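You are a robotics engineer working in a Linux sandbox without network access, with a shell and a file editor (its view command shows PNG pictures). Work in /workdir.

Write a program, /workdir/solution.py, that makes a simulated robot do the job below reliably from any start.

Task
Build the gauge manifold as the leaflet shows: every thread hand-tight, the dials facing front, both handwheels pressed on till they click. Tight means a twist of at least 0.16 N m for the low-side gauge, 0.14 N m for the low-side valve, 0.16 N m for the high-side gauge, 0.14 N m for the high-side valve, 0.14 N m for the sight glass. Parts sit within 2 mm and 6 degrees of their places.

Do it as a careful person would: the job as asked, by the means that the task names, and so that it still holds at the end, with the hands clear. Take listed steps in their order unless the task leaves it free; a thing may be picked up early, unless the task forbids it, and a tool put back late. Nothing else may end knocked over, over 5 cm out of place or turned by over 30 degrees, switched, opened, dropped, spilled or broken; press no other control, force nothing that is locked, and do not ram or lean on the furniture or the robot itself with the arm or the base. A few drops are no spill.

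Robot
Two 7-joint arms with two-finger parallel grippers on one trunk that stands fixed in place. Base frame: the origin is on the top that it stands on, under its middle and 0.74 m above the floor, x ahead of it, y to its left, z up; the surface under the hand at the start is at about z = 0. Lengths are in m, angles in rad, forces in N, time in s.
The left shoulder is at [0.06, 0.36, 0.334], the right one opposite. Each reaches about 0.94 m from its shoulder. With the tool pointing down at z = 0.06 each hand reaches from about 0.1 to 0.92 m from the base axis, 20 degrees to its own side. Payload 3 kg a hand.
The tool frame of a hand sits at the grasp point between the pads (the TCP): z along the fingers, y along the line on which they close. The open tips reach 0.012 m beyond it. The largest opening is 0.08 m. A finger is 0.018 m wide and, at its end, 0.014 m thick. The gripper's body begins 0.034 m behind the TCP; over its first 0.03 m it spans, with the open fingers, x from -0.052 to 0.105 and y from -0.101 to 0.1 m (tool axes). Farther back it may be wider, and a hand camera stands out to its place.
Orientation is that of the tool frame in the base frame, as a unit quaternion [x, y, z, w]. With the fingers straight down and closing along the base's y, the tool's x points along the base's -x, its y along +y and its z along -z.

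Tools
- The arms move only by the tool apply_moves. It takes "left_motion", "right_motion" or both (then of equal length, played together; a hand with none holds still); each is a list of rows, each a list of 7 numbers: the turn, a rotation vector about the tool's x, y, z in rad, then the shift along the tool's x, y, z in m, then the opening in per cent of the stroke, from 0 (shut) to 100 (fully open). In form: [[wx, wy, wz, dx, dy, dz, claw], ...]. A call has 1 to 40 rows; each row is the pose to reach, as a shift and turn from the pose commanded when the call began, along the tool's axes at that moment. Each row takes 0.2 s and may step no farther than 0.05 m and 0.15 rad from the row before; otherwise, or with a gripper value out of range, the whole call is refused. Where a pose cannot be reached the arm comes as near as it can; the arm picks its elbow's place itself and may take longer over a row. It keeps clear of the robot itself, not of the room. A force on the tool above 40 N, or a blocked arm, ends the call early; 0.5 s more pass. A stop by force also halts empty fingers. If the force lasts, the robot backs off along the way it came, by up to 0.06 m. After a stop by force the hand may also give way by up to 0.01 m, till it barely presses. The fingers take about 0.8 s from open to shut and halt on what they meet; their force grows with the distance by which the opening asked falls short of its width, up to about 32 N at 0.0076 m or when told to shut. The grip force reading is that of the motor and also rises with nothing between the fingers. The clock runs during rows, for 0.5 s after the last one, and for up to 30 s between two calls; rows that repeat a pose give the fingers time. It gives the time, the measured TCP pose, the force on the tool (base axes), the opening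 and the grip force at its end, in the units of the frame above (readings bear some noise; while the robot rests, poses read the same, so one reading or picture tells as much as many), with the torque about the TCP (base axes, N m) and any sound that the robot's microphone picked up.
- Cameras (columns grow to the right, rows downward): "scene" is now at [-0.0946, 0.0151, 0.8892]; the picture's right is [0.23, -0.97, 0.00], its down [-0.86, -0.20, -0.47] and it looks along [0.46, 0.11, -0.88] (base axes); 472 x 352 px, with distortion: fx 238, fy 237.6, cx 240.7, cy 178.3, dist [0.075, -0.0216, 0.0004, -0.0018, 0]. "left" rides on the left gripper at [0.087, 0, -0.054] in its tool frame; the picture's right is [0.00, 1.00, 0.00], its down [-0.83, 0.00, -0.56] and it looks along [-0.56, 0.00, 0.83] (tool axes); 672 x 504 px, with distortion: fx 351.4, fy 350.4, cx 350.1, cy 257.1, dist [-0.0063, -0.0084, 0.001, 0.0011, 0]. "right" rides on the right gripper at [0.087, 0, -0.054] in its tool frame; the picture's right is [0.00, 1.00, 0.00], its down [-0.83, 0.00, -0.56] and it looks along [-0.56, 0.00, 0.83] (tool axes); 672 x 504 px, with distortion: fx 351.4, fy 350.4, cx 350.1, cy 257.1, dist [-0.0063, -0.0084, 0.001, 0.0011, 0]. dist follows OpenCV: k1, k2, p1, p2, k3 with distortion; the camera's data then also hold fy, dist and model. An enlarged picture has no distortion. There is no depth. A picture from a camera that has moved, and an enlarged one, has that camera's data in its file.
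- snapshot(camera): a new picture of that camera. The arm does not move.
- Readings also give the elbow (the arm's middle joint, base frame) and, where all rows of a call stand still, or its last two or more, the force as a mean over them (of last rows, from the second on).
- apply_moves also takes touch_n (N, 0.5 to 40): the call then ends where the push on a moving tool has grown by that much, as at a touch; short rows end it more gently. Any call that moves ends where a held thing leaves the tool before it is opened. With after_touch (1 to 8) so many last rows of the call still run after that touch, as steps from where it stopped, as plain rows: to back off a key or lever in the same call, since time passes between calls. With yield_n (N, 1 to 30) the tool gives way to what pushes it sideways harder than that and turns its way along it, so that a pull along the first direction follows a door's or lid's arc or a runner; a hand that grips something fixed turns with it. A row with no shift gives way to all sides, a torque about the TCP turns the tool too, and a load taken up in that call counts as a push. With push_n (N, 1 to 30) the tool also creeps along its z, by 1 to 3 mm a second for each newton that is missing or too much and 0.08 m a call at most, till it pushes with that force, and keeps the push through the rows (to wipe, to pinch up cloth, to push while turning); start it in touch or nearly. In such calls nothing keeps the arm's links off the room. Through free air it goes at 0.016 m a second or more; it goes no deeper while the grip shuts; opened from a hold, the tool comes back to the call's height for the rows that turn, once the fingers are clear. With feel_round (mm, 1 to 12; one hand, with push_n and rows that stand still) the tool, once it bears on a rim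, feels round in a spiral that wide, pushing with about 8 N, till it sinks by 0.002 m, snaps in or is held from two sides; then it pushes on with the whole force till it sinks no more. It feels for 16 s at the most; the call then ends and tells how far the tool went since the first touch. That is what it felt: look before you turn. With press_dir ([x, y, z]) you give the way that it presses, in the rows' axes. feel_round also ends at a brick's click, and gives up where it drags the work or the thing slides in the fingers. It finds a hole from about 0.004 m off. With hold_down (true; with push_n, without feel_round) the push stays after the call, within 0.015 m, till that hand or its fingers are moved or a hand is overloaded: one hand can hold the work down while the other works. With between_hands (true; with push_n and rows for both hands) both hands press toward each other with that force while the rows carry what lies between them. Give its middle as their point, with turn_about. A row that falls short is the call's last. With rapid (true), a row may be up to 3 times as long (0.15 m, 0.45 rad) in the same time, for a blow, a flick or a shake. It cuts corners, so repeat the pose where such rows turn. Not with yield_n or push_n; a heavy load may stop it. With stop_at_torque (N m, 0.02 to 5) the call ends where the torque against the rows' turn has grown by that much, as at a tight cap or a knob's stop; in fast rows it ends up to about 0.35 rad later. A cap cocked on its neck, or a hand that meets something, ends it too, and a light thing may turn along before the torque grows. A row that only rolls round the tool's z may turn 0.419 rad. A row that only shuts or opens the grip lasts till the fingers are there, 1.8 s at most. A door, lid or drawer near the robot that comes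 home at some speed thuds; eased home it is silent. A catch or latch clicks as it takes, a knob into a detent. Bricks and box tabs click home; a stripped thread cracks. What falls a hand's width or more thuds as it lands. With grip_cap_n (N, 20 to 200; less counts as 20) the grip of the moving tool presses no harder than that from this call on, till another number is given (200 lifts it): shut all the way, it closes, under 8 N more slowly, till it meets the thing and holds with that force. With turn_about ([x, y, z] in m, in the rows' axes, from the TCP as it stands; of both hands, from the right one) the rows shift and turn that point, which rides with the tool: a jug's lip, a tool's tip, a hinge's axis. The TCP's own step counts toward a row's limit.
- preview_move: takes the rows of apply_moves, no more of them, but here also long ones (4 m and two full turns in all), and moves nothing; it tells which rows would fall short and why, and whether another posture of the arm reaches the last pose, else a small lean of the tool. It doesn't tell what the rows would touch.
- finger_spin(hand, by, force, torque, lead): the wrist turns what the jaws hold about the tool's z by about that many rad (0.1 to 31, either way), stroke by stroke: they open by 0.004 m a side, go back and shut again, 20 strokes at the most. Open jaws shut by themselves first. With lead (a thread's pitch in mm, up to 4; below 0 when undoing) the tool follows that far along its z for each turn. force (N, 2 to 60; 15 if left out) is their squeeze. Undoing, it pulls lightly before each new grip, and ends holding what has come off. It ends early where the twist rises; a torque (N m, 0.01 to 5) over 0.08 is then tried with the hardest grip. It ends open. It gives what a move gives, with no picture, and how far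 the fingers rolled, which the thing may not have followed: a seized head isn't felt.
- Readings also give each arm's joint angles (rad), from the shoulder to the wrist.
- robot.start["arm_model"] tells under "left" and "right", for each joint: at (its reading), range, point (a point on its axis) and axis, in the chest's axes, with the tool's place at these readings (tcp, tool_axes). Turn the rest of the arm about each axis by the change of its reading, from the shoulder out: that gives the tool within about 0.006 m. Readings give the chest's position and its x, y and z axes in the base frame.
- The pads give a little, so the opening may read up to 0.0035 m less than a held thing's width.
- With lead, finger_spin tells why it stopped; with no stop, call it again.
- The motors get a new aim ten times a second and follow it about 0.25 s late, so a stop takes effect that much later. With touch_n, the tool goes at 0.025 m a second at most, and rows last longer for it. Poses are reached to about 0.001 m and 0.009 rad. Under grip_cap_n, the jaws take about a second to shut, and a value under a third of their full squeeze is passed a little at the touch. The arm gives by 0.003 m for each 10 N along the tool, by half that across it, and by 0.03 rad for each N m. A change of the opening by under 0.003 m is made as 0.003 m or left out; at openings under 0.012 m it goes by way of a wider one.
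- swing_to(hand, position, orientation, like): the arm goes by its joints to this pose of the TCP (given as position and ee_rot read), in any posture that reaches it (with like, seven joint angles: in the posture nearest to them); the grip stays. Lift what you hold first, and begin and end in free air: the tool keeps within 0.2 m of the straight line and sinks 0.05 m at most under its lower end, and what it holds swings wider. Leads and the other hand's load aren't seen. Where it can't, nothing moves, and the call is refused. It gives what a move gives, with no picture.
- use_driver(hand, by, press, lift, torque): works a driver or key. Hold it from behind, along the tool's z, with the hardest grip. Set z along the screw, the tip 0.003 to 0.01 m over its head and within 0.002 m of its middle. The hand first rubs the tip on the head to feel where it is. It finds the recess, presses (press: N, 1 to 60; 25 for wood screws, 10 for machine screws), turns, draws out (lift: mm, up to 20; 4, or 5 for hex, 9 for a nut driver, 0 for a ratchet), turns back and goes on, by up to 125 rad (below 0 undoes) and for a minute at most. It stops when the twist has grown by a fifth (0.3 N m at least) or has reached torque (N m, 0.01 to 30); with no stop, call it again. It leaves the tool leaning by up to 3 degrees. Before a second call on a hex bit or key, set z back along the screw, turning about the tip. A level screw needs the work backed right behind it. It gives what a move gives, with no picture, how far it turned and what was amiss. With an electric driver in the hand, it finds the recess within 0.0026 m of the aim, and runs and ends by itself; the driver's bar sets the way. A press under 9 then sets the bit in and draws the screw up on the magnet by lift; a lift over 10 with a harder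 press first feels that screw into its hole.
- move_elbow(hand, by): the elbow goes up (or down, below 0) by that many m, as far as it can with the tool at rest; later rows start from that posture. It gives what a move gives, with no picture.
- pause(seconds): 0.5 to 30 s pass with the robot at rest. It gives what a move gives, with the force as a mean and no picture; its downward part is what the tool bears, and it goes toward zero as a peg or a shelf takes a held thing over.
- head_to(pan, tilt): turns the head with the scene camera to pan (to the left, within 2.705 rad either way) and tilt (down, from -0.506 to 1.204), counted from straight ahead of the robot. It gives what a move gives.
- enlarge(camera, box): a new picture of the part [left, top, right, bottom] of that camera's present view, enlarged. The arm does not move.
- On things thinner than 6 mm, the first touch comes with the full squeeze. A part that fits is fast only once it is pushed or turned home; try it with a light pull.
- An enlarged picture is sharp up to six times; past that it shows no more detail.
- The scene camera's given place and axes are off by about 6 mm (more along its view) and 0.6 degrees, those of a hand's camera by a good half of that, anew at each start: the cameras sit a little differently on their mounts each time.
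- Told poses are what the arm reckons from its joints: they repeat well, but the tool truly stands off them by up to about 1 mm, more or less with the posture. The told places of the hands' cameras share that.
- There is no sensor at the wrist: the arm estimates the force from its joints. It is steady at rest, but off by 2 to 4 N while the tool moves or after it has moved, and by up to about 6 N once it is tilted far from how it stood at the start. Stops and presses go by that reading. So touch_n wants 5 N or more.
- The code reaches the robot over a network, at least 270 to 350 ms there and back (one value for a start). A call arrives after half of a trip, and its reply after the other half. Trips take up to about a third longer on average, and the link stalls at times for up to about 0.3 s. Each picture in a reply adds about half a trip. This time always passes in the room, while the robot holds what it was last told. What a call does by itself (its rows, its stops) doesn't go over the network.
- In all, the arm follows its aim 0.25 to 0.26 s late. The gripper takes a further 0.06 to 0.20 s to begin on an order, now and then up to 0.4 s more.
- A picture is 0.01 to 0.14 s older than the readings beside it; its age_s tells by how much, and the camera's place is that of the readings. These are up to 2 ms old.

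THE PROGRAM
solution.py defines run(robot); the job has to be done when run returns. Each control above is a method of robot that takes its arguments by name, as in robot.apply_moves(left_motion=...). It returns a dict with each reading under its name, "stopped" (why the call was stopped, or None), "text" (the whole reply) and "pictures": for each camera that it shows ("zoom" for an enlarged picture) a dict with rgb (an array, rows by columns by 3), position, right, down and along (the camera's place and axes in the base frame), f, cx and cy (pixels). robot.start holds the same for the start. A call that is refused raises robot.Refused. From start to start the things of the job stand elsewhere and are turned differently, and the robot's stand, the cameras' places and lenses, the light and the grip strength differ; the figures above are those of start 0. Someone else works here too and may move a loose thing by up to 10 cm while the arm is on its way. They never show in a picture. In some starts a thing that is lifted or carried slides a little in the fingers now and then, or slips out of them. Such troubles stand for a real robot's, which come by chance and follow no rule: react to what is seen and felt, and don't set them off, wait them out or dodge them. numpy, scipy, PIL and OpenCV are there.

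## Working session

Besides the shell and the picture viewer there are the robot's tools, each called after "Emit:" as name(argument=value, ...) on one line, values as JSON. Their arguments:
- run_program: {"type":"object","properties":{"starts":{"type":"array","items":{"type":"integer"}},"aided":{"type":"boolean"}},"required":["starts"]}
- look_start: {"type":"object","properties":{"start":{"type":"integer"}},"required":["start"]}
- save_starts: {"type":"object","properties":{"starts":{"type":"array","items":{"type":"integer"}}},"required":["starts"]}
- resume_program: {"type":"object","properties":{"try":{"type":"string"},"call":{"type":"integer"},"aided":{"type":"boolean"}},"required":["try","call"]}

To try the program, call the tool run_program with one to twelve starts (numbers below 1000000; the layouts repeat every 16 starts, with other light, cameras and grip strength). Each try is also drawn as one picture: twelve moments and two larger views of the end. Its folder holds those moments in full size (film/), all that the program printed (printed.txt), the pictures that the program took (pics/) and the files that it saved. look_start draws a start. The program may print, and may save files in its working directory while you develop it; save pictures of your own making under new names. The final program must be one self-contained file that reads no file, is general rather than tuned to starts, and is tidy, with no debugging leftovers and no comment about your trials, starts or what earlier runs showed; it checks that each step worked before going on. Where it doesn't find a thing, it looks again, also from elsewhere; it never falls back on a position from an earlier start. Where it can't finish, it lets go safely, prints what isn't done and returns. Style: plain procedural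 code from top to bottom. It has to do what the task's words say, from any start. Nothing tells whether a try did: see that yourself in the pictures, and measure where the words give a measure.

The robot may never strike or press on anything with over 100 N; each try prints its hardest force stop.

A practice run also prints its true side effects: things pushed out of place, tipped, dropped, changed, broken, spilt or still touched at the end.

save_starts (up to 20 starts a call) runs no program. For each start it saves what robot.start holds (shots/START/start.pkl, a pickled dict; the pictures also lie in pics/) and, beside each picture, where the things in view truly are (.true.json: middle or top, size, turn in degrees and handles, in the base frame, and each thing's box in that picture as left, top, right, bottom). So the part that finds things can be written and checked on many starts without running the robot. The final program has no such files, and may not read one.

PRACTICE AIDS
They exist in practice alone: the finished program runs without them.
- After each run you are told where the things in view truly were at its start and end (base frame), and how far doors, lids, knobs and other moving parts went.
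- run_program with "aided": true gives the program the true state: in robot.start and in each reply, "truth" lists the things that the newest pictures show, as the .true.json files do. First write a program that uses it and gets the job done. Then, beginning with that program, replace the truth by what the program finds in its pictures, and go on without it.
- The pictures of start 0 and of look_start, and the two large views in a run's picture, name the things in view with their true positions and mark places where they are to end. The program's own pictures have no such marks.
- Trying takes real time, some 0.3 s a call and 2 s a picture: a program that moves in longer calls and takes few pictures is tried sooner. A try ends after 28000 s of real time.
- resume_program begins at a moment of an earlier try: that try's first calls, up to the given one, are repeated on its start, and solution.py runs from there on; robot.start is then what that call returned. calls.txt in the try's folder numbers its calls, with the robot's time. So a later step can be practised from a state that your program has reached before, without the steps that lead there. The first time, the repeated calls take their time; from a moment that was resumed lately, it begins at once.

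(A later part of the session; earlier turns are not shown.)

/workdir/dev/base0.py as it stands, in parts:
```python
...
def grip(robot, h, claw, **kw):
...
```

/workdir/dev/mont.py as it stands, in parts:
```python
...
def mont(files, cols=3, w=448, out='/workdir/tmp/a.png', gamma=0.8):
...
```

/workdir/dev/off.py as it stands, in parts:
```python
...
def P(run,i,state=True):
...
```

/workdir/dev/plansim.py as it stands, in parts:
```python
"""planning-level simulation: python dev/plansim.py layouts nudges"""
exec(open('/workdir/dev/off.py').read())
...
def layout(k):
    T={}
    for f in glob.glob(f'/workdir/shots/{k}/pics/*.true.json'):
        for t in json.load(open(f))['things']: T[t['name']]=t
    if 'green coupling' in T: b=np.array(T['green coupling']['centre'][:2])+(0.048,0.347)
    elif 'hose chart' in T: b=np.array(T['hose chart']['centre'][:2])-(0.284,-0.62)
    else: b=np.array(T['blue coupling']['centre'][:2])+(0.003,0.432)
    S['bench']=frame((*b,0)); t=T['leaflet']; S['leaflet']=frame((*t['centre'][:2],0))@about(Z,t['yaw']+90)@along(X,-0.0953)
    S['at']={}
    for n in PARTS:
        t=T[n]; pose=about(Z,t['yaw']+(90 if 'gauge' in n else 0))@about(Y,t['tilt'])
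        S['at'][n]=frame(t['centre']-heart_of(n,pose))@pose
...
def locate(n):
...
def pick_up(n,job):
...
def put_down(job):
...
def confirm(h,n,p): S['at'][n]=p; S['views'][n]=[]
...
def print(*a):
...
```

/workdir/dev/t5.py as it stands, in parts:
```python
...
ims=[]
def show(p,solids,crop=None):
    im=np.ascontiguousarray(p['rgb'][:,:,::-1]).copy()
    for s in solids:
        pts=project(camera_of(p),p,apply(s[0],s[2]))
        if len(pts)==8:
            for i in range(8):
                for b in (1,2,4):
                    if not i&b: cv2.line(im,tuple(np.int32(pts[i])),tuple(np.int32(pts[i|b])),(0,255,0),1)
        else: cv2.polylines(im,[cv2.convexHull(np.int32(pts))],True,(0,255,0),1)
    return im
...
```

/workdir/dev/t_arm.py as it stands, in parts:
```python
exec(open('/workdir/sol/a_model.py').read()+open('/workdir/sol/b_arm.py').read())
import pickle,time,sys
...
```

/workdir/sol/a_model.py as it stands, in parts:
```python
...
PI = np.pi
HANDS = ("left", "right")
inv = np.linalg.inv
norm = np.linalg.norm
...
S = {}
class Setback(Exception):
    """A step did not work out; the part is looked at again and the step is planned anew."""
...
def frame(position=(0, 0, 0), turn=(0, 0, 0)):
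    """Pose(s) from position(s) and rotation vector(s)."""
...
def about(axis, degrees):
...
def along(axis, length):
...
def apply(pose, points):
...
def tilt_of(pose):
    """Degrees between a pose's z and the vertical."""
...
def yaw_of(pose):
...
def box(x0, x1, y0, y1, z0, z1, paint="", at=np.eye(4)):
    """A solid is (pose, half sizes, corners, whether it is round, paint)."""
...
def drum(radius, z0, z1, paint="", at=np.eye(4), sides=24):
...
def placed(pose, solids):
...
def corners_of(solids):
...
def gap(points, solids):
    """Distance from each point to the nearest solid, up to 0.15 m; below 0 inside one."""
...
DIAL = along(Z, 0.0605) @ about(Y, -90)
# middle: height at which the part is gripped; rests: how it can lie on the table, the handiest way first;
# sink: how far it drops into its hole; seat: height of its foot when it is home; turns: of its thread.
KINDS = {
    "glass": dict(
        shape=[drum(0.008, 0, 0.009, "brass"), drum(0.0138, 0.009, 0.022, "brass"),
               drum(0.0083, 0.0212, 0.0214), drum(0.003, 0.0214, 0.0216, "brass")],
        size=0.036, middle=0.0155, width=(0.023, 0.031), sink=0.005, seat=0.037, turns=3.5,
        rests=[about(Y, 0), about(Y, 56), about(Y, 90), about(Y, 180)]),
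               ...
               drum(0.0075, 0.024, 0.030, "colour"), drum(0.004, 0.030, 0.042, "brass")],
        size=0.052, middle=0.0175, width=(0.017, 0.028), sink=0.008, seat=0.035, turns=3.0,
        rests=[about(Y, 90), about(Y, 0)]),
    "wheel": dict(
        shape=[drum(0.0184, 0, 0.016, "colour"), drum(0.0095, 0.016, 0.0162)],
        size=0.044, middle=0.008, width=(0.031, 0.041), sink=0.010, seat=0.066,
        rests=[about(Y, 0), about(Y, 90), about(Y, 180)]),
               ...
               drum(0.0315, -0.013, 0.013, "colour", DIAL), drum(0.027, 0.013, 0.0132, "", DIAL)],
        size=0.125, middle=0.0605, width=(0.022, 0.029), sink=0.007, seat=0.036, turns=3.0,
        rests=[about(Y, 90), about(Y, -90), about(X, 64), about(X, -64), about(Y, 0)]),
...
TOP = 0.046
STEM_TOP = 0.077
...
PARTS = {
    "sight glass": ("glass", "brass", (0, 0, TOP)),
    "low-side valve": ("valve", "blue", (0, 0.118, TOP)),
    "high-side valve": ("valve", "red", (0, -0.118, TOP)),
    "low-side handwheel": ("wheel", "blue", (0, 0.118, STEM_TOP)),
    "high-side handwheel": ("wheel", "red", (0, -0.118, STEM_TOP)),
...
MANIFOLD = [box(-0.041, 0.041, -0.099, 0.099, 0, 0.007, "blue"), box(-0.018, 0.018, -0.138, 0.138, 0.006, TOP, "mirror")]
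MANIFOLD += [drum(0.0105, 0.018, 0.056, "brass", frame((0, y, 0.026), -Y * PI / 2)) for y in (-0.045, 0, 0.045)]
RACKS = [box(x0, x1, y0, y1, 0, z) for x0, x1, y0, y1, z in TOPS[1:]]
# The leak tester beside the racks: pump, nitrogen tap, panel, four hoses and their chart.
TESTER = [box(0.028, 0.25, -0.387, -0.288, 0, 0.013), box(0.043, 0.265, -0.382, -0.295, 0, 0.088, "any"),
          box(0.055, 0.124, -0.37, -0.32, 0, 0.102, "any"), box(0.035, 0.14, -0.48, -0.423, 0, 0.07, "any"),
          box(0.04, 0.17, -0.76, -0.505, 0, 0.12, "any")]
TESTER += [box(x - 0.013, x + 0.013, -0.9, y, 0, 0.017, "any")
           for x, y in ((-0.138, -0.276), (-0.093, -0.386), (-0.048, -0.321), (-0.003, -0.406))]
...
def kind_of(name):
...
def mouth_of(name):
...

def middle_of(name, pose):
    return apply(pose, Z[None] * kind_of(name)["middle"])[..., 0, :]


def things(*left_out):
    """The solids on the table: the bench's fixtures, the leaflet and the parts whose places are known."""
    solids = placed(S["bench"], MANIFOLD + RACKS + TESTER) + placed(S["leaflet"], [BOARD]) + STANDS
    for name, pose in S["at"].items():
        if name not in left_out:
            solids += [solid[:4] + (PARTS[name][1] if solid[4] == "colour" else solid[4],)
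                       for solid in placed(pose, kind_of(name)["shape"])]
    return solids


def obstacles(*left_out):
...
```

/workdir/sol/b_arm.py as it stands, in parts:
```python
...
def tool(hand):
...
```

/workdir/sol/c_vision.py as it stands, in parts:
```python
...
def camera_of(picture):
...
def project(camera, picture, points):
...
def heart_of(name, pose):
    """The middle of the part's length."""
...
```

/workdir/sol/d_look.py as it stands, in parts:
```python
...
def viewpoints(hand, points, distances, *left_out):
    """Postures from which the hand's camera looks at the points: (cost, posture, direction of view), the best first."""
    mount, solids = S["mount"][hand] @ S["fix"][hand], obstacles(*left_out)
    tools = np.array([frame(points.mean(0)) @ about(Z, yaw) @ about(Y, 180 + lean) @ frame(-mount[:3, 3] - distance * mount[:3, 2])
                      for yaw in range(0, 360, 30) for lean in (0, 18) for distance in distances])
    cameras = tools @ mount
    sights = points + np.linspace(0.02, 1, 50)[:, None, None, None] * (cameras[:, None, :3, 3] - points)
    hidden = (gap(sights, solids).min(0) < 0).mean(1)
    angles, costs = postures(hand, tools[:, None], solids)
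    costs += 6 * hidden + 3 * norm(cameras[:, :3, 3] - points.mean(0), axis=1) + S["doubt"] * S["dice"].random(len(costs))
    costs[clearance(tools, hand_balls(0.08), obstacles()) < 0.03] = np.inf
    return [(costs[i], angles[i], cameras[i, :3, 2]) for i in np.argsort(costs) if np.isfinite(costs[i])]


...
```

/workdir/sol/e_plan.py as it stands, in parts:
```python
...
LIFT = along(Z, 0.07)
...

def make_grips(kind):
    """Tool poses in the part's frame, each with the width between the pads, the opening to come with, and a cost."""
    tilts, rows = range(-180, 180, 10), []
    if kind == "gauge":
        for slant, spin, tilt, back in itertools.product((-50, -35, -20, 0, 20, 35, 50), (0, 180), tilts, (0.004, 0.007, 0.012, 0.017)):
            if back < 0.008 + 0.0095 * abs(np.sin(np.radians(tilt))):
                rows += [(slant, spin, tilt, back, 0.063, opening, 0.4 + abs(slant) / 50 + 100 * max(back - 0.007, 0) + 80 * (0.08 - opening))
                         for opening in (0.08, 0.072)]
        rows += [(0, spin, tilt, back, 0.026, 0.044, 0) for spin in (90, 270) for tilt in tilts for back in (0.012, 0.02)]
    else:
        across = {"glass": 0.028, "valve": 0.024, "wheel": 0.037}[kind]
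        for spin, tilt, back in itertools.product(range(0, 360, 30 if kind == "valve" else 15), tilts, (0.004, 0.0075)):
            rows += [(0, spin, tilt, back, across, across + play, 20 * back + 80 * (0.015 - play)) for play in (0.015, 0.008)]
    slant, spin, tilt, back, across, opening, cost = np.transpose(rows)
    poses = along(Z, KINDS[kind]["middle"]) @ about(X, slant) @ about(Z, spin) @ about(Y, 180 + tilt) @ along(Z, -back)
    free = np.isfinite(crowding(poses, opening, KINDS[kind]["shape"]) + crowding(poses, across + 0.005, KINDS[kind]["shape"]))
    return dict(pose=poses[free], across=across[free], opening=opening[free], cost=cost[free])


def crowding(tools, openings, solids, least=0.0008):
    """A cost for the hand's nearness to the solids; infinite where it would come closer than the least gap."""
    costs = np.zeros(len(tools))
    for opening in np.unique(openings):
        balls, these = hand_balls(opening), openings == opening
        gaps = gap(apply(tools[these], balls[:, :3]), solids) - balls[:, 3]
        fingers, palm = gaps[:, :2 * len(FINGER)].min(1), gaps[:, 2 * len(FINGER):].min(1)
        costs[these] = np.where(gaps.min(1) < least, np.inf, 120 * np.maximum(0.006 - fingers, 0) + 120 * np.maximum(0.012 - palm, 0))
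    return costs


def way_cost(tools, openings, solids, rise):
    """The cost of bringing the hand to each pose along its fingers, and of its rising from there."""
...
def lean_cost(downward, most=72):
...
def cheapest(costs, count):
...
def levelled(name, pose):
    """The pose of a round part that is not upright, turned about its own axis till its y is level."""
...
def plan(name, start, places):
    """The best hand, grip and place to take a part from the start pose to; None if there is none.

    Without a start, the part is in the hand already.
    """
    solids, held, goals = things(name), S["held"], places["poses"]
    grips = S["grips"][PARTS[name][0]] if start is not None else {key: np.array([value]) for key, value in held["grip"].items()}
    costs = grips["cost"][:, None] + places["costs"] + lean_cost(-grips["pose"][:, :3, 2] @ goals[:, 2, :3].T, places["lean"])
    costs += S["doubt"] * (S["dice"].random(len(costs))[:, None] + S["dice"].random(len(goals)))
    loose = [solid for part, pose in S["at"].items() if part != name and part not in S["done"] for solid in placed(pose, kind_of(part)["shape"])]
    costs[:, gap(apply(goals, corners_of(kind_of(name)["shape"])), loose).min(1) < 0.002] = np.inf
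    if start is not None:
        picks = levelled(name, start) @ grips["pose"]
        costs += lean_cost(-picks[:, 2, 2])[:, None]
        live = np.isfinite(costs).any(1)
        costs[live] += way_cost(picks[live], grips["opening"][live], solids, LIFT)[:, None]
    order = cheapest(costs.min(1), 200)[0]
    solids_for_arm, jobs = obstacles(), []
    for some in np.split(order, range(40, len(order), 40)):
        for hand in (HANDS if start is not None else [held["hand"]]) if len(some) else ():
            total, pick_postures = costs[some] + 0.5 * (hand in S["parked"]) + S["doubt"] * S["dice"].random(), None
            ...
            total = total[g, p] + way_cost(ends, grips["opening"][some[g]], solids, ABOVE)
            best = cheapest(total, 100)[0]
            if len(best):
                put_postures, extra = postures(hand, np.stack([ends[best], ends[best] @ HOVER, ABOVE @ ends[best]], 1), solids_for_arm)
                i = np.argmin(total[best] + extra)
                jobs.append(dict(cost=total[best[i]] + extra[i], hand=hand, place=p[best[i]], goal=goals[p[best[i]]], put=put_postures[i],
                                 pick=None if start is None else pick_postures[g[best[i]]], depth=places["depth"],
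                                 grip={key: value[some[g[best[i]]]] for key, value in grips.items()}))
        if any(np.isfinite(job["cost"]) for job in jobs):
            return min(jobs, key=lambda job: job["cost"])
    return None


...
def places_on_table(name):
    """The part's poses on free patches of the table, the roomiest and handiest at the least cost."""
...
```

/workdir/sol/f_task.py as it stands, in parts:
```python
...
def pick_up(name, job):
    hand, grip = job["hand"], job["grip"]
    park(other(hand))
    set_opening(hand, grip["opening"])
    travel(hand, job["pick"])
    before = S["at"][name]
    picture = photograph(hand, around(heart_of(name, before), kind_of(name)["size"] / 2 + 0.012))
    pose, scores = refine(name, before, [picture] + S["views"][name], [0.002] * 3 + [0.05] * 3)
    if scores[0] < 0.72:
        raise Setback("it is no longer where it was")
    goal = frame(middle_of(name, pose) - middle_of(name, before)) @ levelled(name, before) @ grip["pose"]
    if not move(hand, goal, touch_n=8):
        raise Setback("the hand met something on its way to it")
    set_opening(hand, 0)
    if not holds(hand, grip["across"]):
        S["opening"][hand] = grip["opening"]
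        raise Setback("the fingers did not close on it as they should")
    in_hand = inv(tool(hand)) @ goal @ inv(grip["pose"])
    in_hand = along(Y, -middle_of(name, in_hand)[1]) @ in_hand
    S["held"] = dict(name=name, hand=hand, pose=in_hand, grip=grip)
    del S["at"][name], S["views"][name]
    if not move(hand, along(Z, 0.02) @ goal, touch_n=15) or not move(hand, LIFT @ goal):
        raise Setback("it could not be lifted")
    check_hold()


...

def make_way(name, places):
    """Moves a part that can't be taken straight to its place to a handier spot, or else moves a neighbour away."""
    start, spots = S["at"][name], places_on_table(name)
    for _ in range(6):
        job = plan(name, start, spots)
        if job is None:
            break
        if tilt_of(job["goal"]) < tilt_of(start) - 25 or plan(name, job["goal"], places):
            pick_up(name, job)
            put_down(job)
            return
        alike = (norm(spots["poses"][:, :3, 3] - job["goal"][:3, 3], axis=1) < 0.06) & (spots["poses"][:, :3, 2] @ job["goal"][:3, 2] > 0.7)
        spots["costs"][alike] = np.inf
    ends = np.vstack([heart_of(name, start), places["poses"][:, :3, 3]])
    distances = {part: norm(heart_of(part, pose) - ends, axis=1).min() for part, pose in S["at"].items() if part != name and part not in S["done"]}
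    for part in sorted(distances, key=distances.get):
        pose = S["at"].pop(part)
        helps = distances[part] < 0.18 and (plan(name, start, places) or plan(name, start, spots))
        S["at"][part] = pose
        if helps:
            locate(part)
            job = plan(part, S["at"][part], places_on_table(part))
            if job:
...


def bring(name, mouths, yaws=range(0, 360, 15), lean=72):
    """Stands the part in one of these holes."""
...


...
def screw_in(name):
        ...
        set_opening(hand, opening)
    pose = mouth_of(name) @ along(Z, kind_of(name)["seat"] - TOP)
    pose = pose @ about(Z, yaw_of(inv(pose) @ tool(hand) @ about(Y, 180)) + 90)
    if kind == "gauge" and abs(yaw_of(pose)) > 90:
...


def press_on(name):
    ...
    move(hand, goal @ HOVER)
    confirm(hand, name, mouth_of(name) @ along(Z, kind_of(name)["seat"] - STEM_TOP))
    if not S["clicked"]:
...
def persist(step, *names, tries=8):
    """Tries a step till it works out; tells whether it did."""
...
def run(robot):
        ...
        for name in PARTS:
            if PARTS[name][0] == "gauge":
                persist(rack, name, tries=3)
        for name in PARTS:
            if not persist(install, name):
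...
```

View /workdir/tmp/a.png

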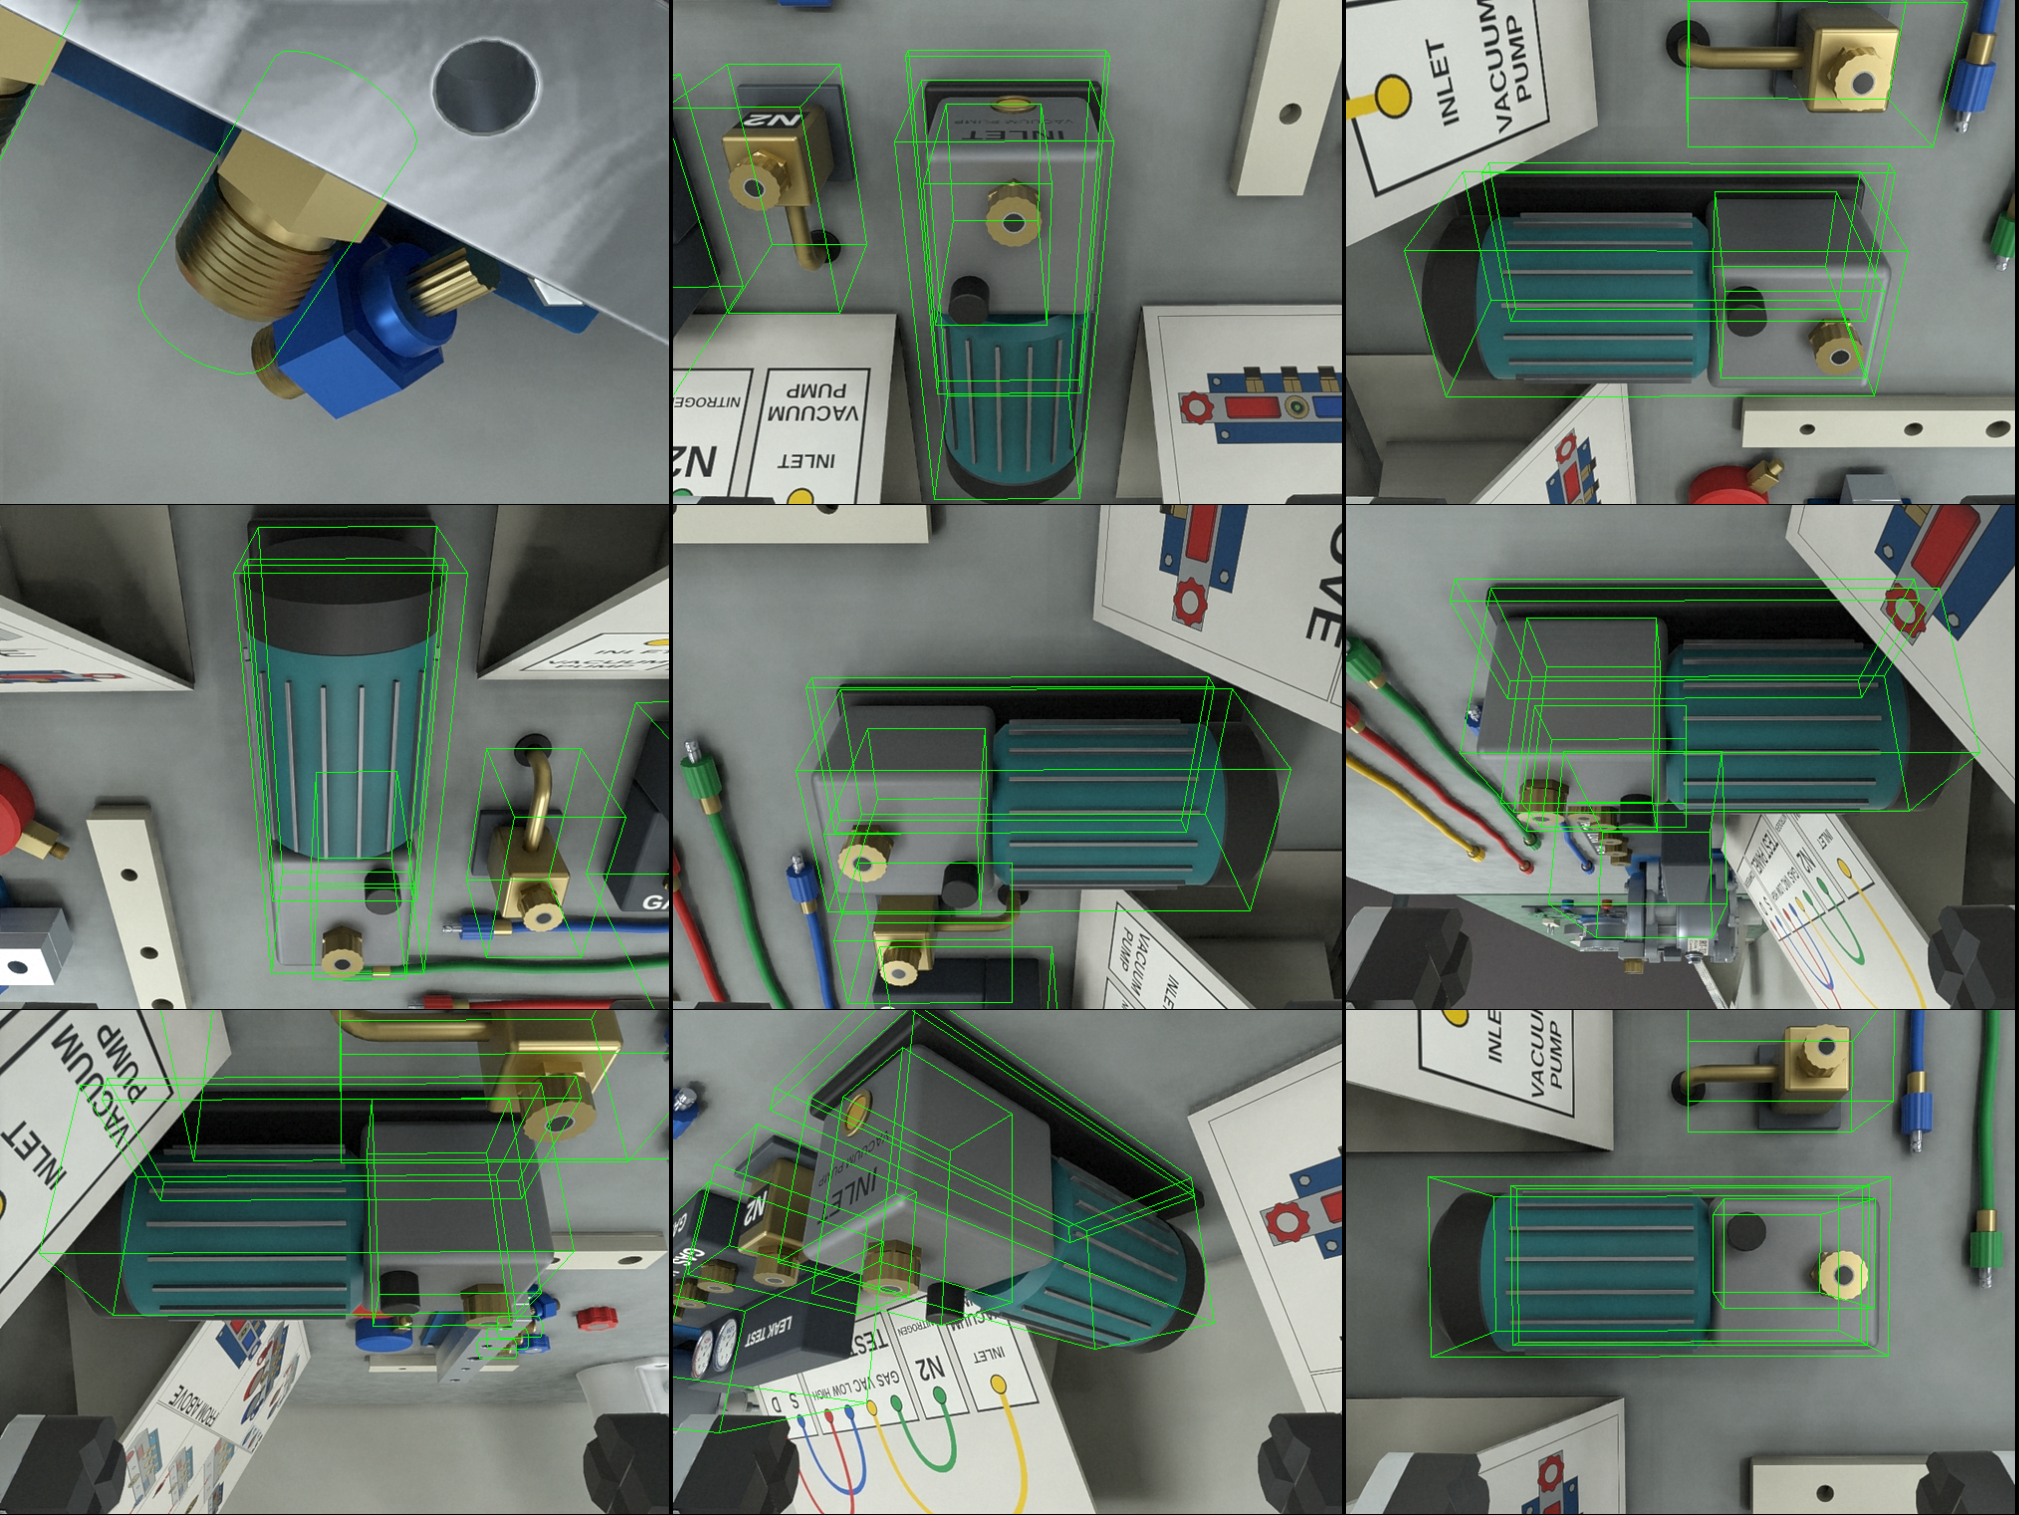

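```bash
cd /workdir && cat > dev/t6.py <<'EOF'
__name__='x'; exec(open('/workdir/dev/t5.py').read())
P('022',12); ims=[]
T=[box(0.042, 0.254, -0.384, -0.292, 0, 0.009), box(0.047, 0.124, -0.378, -0.299, 0, 0.087),box(0.055, 0.124, -0.37, -0.326, 0, 0.102),
   drum(0.041,0.124,0.265,'',frame((0,-0.338,0.049),Y*PI/2))]
M=[drum(0.0095, 0.018, 0.029, "brass", frame((0, y, 0.024), -Y * PI / 2)) for y in (-0.045, 0, 0.045)]+[drum(0.008, 0.029, 0.046, "brass", frame((0, y, 0.024), -Y * PI / 2)) for y in (-0.045, 0, 0.045)]+MANIFOLD[:1]
for i in (10,11,12,15,16,19):
    p=P('022',i,False); ims.append(show(p,placed(S['bench'],T+M)))
for i in (2,3,4,6,7,8):
    p=P('022',i,False); im=show(p,placed(S['bench'],M)); c=project(camera_of(p),p,apply(S['bench'],np.array([(-.03,0,.02)])))[0].astype(int); c=np.clip(c,(140,105),(532,399))
    ims.append(cv2.resize(im[c[1]-105:c[1]+105,c[0]-140:c[0]+140],(672,504)))
mont(ims,3,600)
EOF
python dev/t6.py
```

```text
(no output)
```

View /workdir/tmp/a.png

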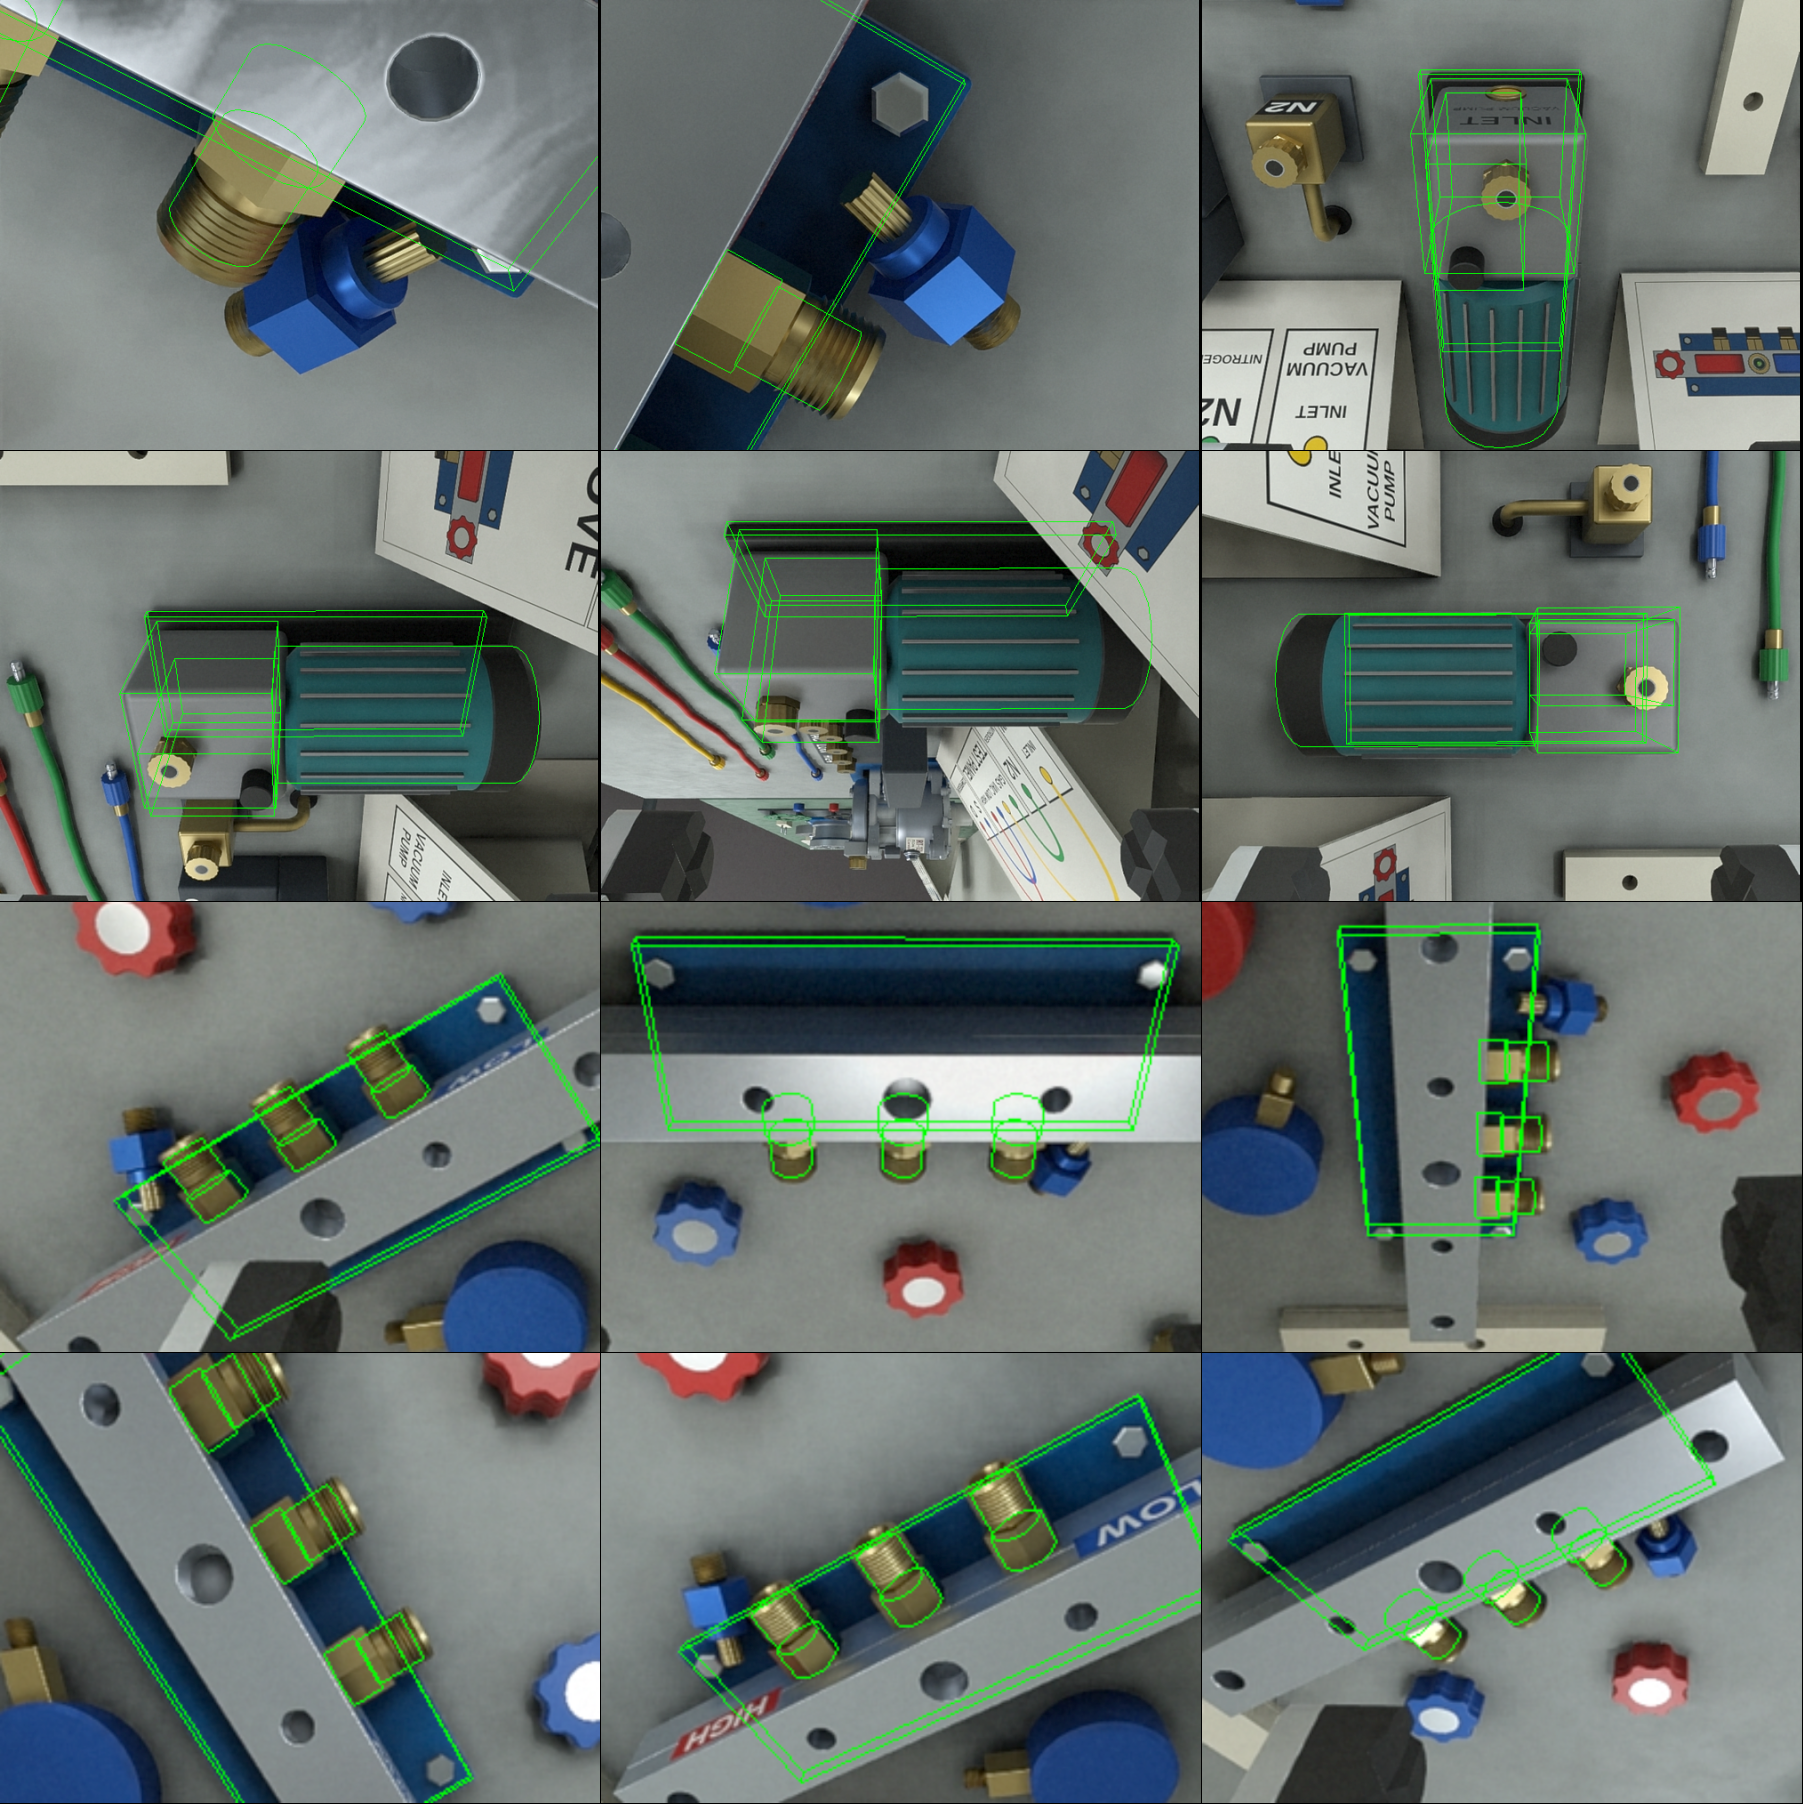

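```bash
cd /workdir && python - <<'EOF'
def sub(f,old,new):
    s=open(f).read(); assert s.count(old)==1,(f,old,s.count(old)); open(f,'w').write(s.replace(old,new))
def between(f,a,b,new):
    s=open(f).read(); i=s.index(a); j=s.index(b,i); open(f,'w').write(s[:i]+new+s[j:])
A='sol/a_model.py'
sub(A,'''MANIFOLD += [drum(0.0105, 0.018, 0.056, "brass", frame((0, y, 0.026), -Y * PI / 2)) for y in (-0.045, 0, 0.045)]''',
'''MANIFOLD += [drum(radius, 0.018, length, "brass", frame((0, y, 0.026), -Y * PI / 2))
             for y in (-0.045, 0, 0.045) for radius, length in ((0.0115, 0.031), (0.0095, 0.05))]''')
between(A,'TESTER = [box(0.028','TESTER += [box(x - 0.013','''TESTER = [box(0.042, 0.265, -0.384, -0.292, 0, 0.009), box(0.047, 0.128, -0.378, -0.298, 0, 0.087),
          box(0.055, 0.124, -0.37, -0.322, 0.08, 0.102, "brass"), drum(0.044, 0.124, 0.265, "any", frame((0, -0.337, 0.051), Y * PI / 2)),
          box(0.035, 0.14, -0.48, -0.423, 0, 0.07, "brass"), box(0.04, 0.17, -0.76, -0.505, 0, 0.12, "any")]
''')
sub(A,'# middle: height at which the part is gripped; rests','# bands: where the pads may bear (from, to, width, cost); rests')
sub(A,'size=0.036, middle=0.0155, width=(0.023, 0.031), sink','size=0.036, bands=[(0.009, 0.022, 0.028, 0)], sink')
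sub(A,'size=0.052, middle=0.0175, width=(0.017, 0.028), sink=0.008, seat=0.035, turns=3.0,\n        rests','size=0.052, bands=[(0.011, 0.024, 0.024, 0), (0.024, 0.030, 0.015, 1.5), (0, 0.0095, 0.012, 2)],\n        sink=0.008, seat=0.035, turns=3.0, rests')
sub(A,'size=0.044, middle=0.008, width=(0.031, 0.041), sink','size=0.044, bands=[(0, 0.016, 0.037, 0)], sink')
sub(A,'size=0.125, middle=0.0605, width=(0.022, 0.029), sink','size=0.125, sink')
between(A,'def middle_of(','def things(','''def home_of(name):
    """The part's pose when it is fastened."""
    return S["bench"] @ frame(PARTS[name][2][:2] + (kind_of(name)["seat"],))


''')
E='sol/e_plan.py'
between(E,'def make_grips(','def crowding(','''def make_grips(kind):
    """Tool poses in the part's frame, each with the width between the pads, the opening to come with, and a cost."""
    tilts, rows = range(-180, 180, 10), []
    if kind == "gauge":
        for slant, spin, tilt, back in itertools.product((-50, -35, -20, 0, 20, 35, 50), (0, 180), tilts, (0.004, 0.007, 0.012, 0.017)):
            if back < 0.008 + 0.0095 * abs(np.sin(np.radians(tilt))):
                cost = 0.4 + abs(slant) / 50 + 100 * max(back - 0.007, 0)
                rows += [(DIAL[2, 3], slant, spin, tilt, back, 0.063, 0.08 - less, cost + 80 * less) for less in (0, 0.008)]
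        rows += [(DIAL[2, 3], 0, spin, tilt, back, 0.026, 0.044, 0) for spin in (90, 270) for tilt in tilts for back in (0.012, 0.02)]
    for (low, high, across, cost), shift, tilt, back in itertools.product(KINDS[kind].get("bands", ()), (0, -0.008, 0.008), tilts, (0.004, 0.0075)):
        height = (low + high) / 2 + shift
        x, _, z = apply(inv(along(Z, height) @ about(Y, 180 + tilt) @ along(Z, -back)), np.outer(np.linspace(low, high, 20), Z)).T
        bearing = np.mean((np.abs(x) < 0.0085) & (np.abs(z) < 0.0105)) * (high - low)
        if bearing > 0.004:
            cost += 20 * back + 60 * abs(shift) + 200 * max(0.009 - bearing, 0)
            rows += [(height, 0, spin, tilt, back, across, across + 0.015 - less, cost + 80 * less)
                     for spin in range(0, 360, 10) for less in (0, 0.007)]
    if kind == "valve":
        rows += [(0.021, slant, 0, tilt, 0.005, 0.042, 0.056, 2) for slant in (-90, 90) for tilt in tilts]
    height, slant, spin, tilt, back, across, opening, cost = np.transpose(rows)
    poses = along(Z, height) @ about(X, slant) @ about(Z, spin) @ about(Y, 180 + tilt) @ along(Z, -back)
    free = np.isfinite(crowding(poses, opening, KINDS[kind]["shape"]) + crowding(poses, across + 0.005, KINDS[kind]["shape"]))
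    return dict(pose=poses[free], across=across[free], opening=opening[free], cost=cost[free])


''')
between(E,'''    costs = grips["cost"][:, None] + places''','''            if start is not None:
                pick_postures''','''    costs = grips["cost"] + S["doubt"] * S["dice"].random(len(grips["cost"]))
    if start is not None:
        picks = levelled(name, start) @ grips["pose"]
        costs += lean_cost(-picks[:, 2, 2])
        live = np.isfinite(costs)
        costs[live] += way_cost(picks[live], grips["opening"][live], solids, LIFT)
        live = np.isfinite(costs)
        grips, picks, costs = {key: value[live] for key, value in grips.items()}, picks[live], costs[live]
    costs = costs[:, None] + lean_cost(-grips["pose"][:, :3, 2] @ goals[:, 2, :3].T, places["lean"])
    costs += places["costs"] + S["doubt"] * S["dice"].random(len(goals))
    loose = [solid for part, pose in S["at"].items() if part != name and part not in S["done"] for solid in placed(pose, kind_of(part)["shape"])]
    costs[:, gap(apply(goals, corners_of(kind_of(name)["shape"])), loose).min(1) < 0.002] = np.inf
    solids_for_arm, jobs, untried = obstacles(), [], costs.min(1)
    for batch in range(7):
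        some = cheapest(untried + batch * S["dice"].random(len(untried)), 40)[0]
        untried[some] = np.inf
        for hand in (HANDS if start is not None else [held["hand"]]) if len(some) else ():
            total, pick_postures = costs[some] + 0.5 * (hand in S["parked"]) + S["doubt"] * S["dice"].random(), None
''')
sub(E,'''        if any(np.isfinite(job["cost"]) for job in jobs):
            return min(jobs, key=lambda job: job["cost"])
    return None
''','''        if any(job["cost"] < 3 + 2 * batch for job in jobs):
            break
    return min((job for job in jobs if np.isfinite(job["cost"])), key=lambda job: job["cost"], default=None)
''')
sub('sol/d_look.py','for lean in (0, 18) for','for lean in (-18, 0, 18) for')
F='sol/f_task.py'
sub(F,'''    goal = frame(middle_of(name, pose) - middle_of(name, before)) @ levelled(name, before) @ grip["pose"]
''','''    goal = levelled(name, before) @ grip["pose"]
    goal[:3, 3] = (pose @ inv(before) @ goal)[:3, 3]
''')
sub(F,'''    in_hand = inv(tool(hand)) @ goal @ inv(grip["pose"])
    in_hand = along(Y, -middle_of(name, in_hand)[1]) @ in_hand
    S["held"] = dict(name=name, hand=hand, pose=in_hand, grip=grip)
''','''    S["held"] = dict(name=name, hand=hand, pose=inv(grip["pose"]), grip=grip)
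''')
between(F,'def make_way(','def bring(','''def in_the_way(name, points, possible):
    """The loose part near the points without which, and the still nearer ones, a step becomes possible; None if there is none."""
    known = dict(S["at"])
    distances = {part: norm(heart_of(part, pose) - points, axis=1).min() for part, pose in known.items() if part != name and part not in S["done"]}
    culprit = None
    for part in sorted(distances, key=distances.get):
        del S["at"][part]
        if distances[part] < 0.2 and possible():
            culprit = part
            break
    S["at"] = known
    return culprit


def handy_move(name, places):
    """A move to a free patch of the table from which the part can be taken to one of the places; None if there is none."""
    start, spots = S["at"][name], places_on_table(name)
    for _ in range(6):
        job = plan(name, start, spots)
        if job is None or places is None or tilt_of(job["goal"]) < tilt_of(start) - 40 or plan(name, job["goal"], places):
            return job
        alike = (norm(spots["poses"][:, :3, 3] - job["goal"][:3, 3], axis=1) < 0.06) & (spots["poses"][:, :3, 2] @ job["goal"][:3, 2] > 0.7)
        spots["costs"][alike] = np.inf
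    return None


def make_way(name, places=None, chain=()):
    """Moves a part to a handier spot, or else a neighbour that is in the way; tells whether it was the part itself."""
    locate(name)
    job = handy_move(name, places)
    if job:
        pick_up(name, job)
        put_down(job)
        return True
    points = np.vstack([heart_of(name, S["at"][name])] + ([places["poses"][:, :3, 3]] if places else []))
    neighbour = in_the_way(name, points, lambda: places and plan(name, S["at"][name], places) or handy_move(name, places))
    if neighbour is None or neighbour in chain:
        raise Setback(f"no grip was found for the {name}")
    make_way(neighbour, None, chain + (name,))
    return False


def free_early(name):
    """Moves a part to a free patch now if it would be hard to get at once the parts before it are in place."""
    for _ in range(4):
        known, earlier = S["at"], list(PARTS)[:list(PARTS).index(name)]
        S["at"] = {part: home_of(part) for part in earlier}
        later = plan(name, known[name], places_on_table(name))
        S["at"] = {}
        now = plan(name, known[name], places_on_table(name))
        S["at"] = known
        if now is None or later and later["cost"] < now["cost"] + 2 or make_way(name):
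            return


''')
sub(F,'''            if PARTS[name][0] == "gauge":
                persist(rack, name, tries=3)
''','''            if name in S["at"]:
                persist(free_early, name, tries=3)
''')
sub(F,'''    pose = mouth_of(name) @ along(Z, kind_of(name)["seat"] - TOP)
    pose = pose @ about(Z, yaw_of(inv(pose) @ tool(hand) @ about(Y, 180)) + 90)''','''    pose = home_of(name) @ about(Z, yaw_of(inv(home_of(name)) @ tool(hand) @ about(Y, 180)) + 90)''')
sub(F,'confirm(hand, name, mouth_of(name) @ along(Z, kind_of(name)["seat"] - STEM_TOP))','confirm(hand, name, home_of(name))')
sub('dev/plansim.py',"pose=about(Z,t['yaw']+(90 if 'gauge' in n else 0))@about(Y,t['tilt'])","pose=about(Z,t['yaw']+(90 if 'gauge' in n else 180 if t['tilt']==73 else 0))@about(Y,t['tilt'])")
EOF
cat > dev/sim.sh <<'EOF'
#!/bin/bash
cd /workdir; export OMP_NUM_THREADS=1 OPENBLAS_NUM_THREADS=1; python dev/plansim.py "range(8)" $1 > tmp/s1.txt 2>&1 &  python dev/plansim.py "range(8,16)" $1 > tmp/s2.txt 2>&1; wait
cat tmp/s1.txt tmp/s2.txt | python -c "
import sys,re
for l in sys.stdin: print(re.sub(r'(!![^!]*)\1+',r'\1x',l.rstrip().replace('-side',''))[:330])"
EOF
chmod +x dev/sim.sh; dev/sim.sh
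```

```text
0 ok moves 12 27s: glass>M(2.3) Lvalve>table(3.2) Lvalve>M(3.1) Hvalve>M(3.0) !!low handwheel - no free way for the right arm Lwheel>table(1.8) Lwheel>M(0.9) Hwheel>M(1.1) Lgauge>rack(5.8) Lgauge>M(1.2) Hgauge>table(3.3) Hgauge>rack(2.8) Hgauge>M(1.4)
1 ok moves 12 25s: glass>M(0.9) Lvalve>table(1.6) Lvalve>M(4.0) Hvalve>table(1.4) !!high valve - no free way for the left arm Hvalve>table(1.5) Hvalve>M(2.8) sw60 Lwheel>M(1.1) Hwheel>M(1.3) Lgauge>table(1.1) Lgauge>rack(2.3) Lgauge>M(1.0) Hgauge>M(0.2)
2 ok moves 9 18s: glass>M(1.0) Lvalve>M(3.0) Hvalve>M(4.3) sw60 Lwheel>M(1.2) Hwheel>M(0.5) Lgauge>table(1.3) Lgauge>rack(3.3) Lgauge>M(1.3) Hgauge>M(0.3)
3 FAIL moves 0 20s: !!sight glass - no grip was found for the sight glass x!!Not done: sight glass, low valve, high valve, low handwheel, high handwheel, low gauge, high gauge
4 ok moves 10 20s: glass>M(1.3) Lvalve>table(1.2) Lvalve>M(4.3) sw60 Hvalve>table(2.6) Hvalve>M(5.8) sw60 Lwheel>M(1.0) Hwheel>M(1.0) Lgauge>M(0.5) Hgauge>rack(0.2) Hgauge>M(0.2)
5 ok moves 12 20s: glass>M(1.3) Lvalve>table(5.0) Lvalve>M(2.9) Hvalve>table(3.5) Hvalve>M(3.1) Lwheel>M(1.0) Hwheel>M(0.6) Lgauge>table(1.6) Lgauge>rack(2.8) Lgauge>M(1.0) Hgauge>rack(5.4) Hgauge>M(0.9)
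6 ok moves 10 22s: glass>M(0.9) Lvalve>table(2.9) Lvalve>M(6.6) sw60 Hvalve>table(2.2) Hvalve>M(2.9) sw60 Lwheel>M(1.1) Hwheel>M(0.4) Lgauge>rack(0.8) Lgauge>M(0.6) Hgauge>M(0.1)
7 ok moves 10 19s: glass>M(0.9) Lvalve>M(3.0) Hvalve>table(1.4) Hvalve>M(4.5) sw60 Lwheel>M(1.0) Hwheel>M(1.4) Lgauge>table(3.3) Lgauge>rack(2.4) Lgauge>M(0.9) Hgauge>M(0.2)
8 FAIL moves 3 57s: glass>M(1.4) Lvalve>table(3.0) Lvalve>M(3.5) sw60 !!high valve - no grip was found for the low gauge x!!Not done: high valve, low handwheel, high handwheel, low gauge, high gauge
9 ok moves 14 40s: Hgauge>table(3.1) glass>M(1.0) Hgauge>table(2.0) Lgauge>table(4.8) Lvalve>table(3.0) Lvalve>M(3.7) Hvalve>table(2.7) Hvalve>M(3.4) Lwheel>M(1.8) Hwheel>M(1.9) NOVIEW low gauge Lgauge>rack(4.1) Lgauge>M(1.3) Hgauge>rack(3.0) Hgauge>M(1.3)
10 ok moves 13 22s: Hgauge>table(4.9) glass>M(0.3) Lvalve>table(5.5) Lvalve>M(4.9) Hvalve>table(2.5) Hvalve>M(6.2) Lwheel>M(1.4) Hwheel>M(1.2) Lgauge>table(1.8) Lgauge>rack(3.1) Lgauge>M(1.2) Hgauge>rack(3.4) Hgauge>M(0.3)
11 FAIL moves 1 146s: glass>M(0.9) !!low valve - no grip was found for the low valve x!!Not done: low valve, high valve, low handwheel, high handwheel, low gauge, high gauge
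12 ok moves 10 17s: glass>M(1.3) Lvalve>M(3.0) Hvalve>M(2.8) Lwheel>M(0.4) Hwheel>M(1.0) Lgauge>table(1.1) Lgauge>rack(4.3) Lgauge>M(0.5) Hgauge>rack(4.2) Hgauge>M(1.4)
13 ok moves 11 20s: glass>M(1.2) Lvalve>table(1.2) Lvalve>M(4.0) sw60 Hvalve>table(1.9) Hvalve>M(5.2) Lwheel>M(1.3) Hwheel>M(1.3) Lgauge>M(0.8) Hgauge>table(2.7) Hgauge>rack(3.8) Hgauge>M(0.9)
14 ok moves 11 22s: glass>M(0.9) !!low valve - no grip was found for the low gauge Lgauge>table(6.7) Lvalve>M(3.5) Hvalve>M(6.0) Lwheel>M(1.2) Hwheel>M(1.2) Lgauge>rack(3.1) Lgauge>M(0.7) Hgauge>table(3.1) Hgauge>rack(3.3) Hgauge>M(0.9)
15 ok moves 9 17s: glass>M(1.2) Lvalve>table(0.5) Lvalve>M(3.8) Hvalve>M(2.5) sw60 Lwheel>M(0.9) Hwheel>M(0.7) Lgauge>rack(4.9) Lgauge>M(0.9) Hgauge>M(0.2)
```

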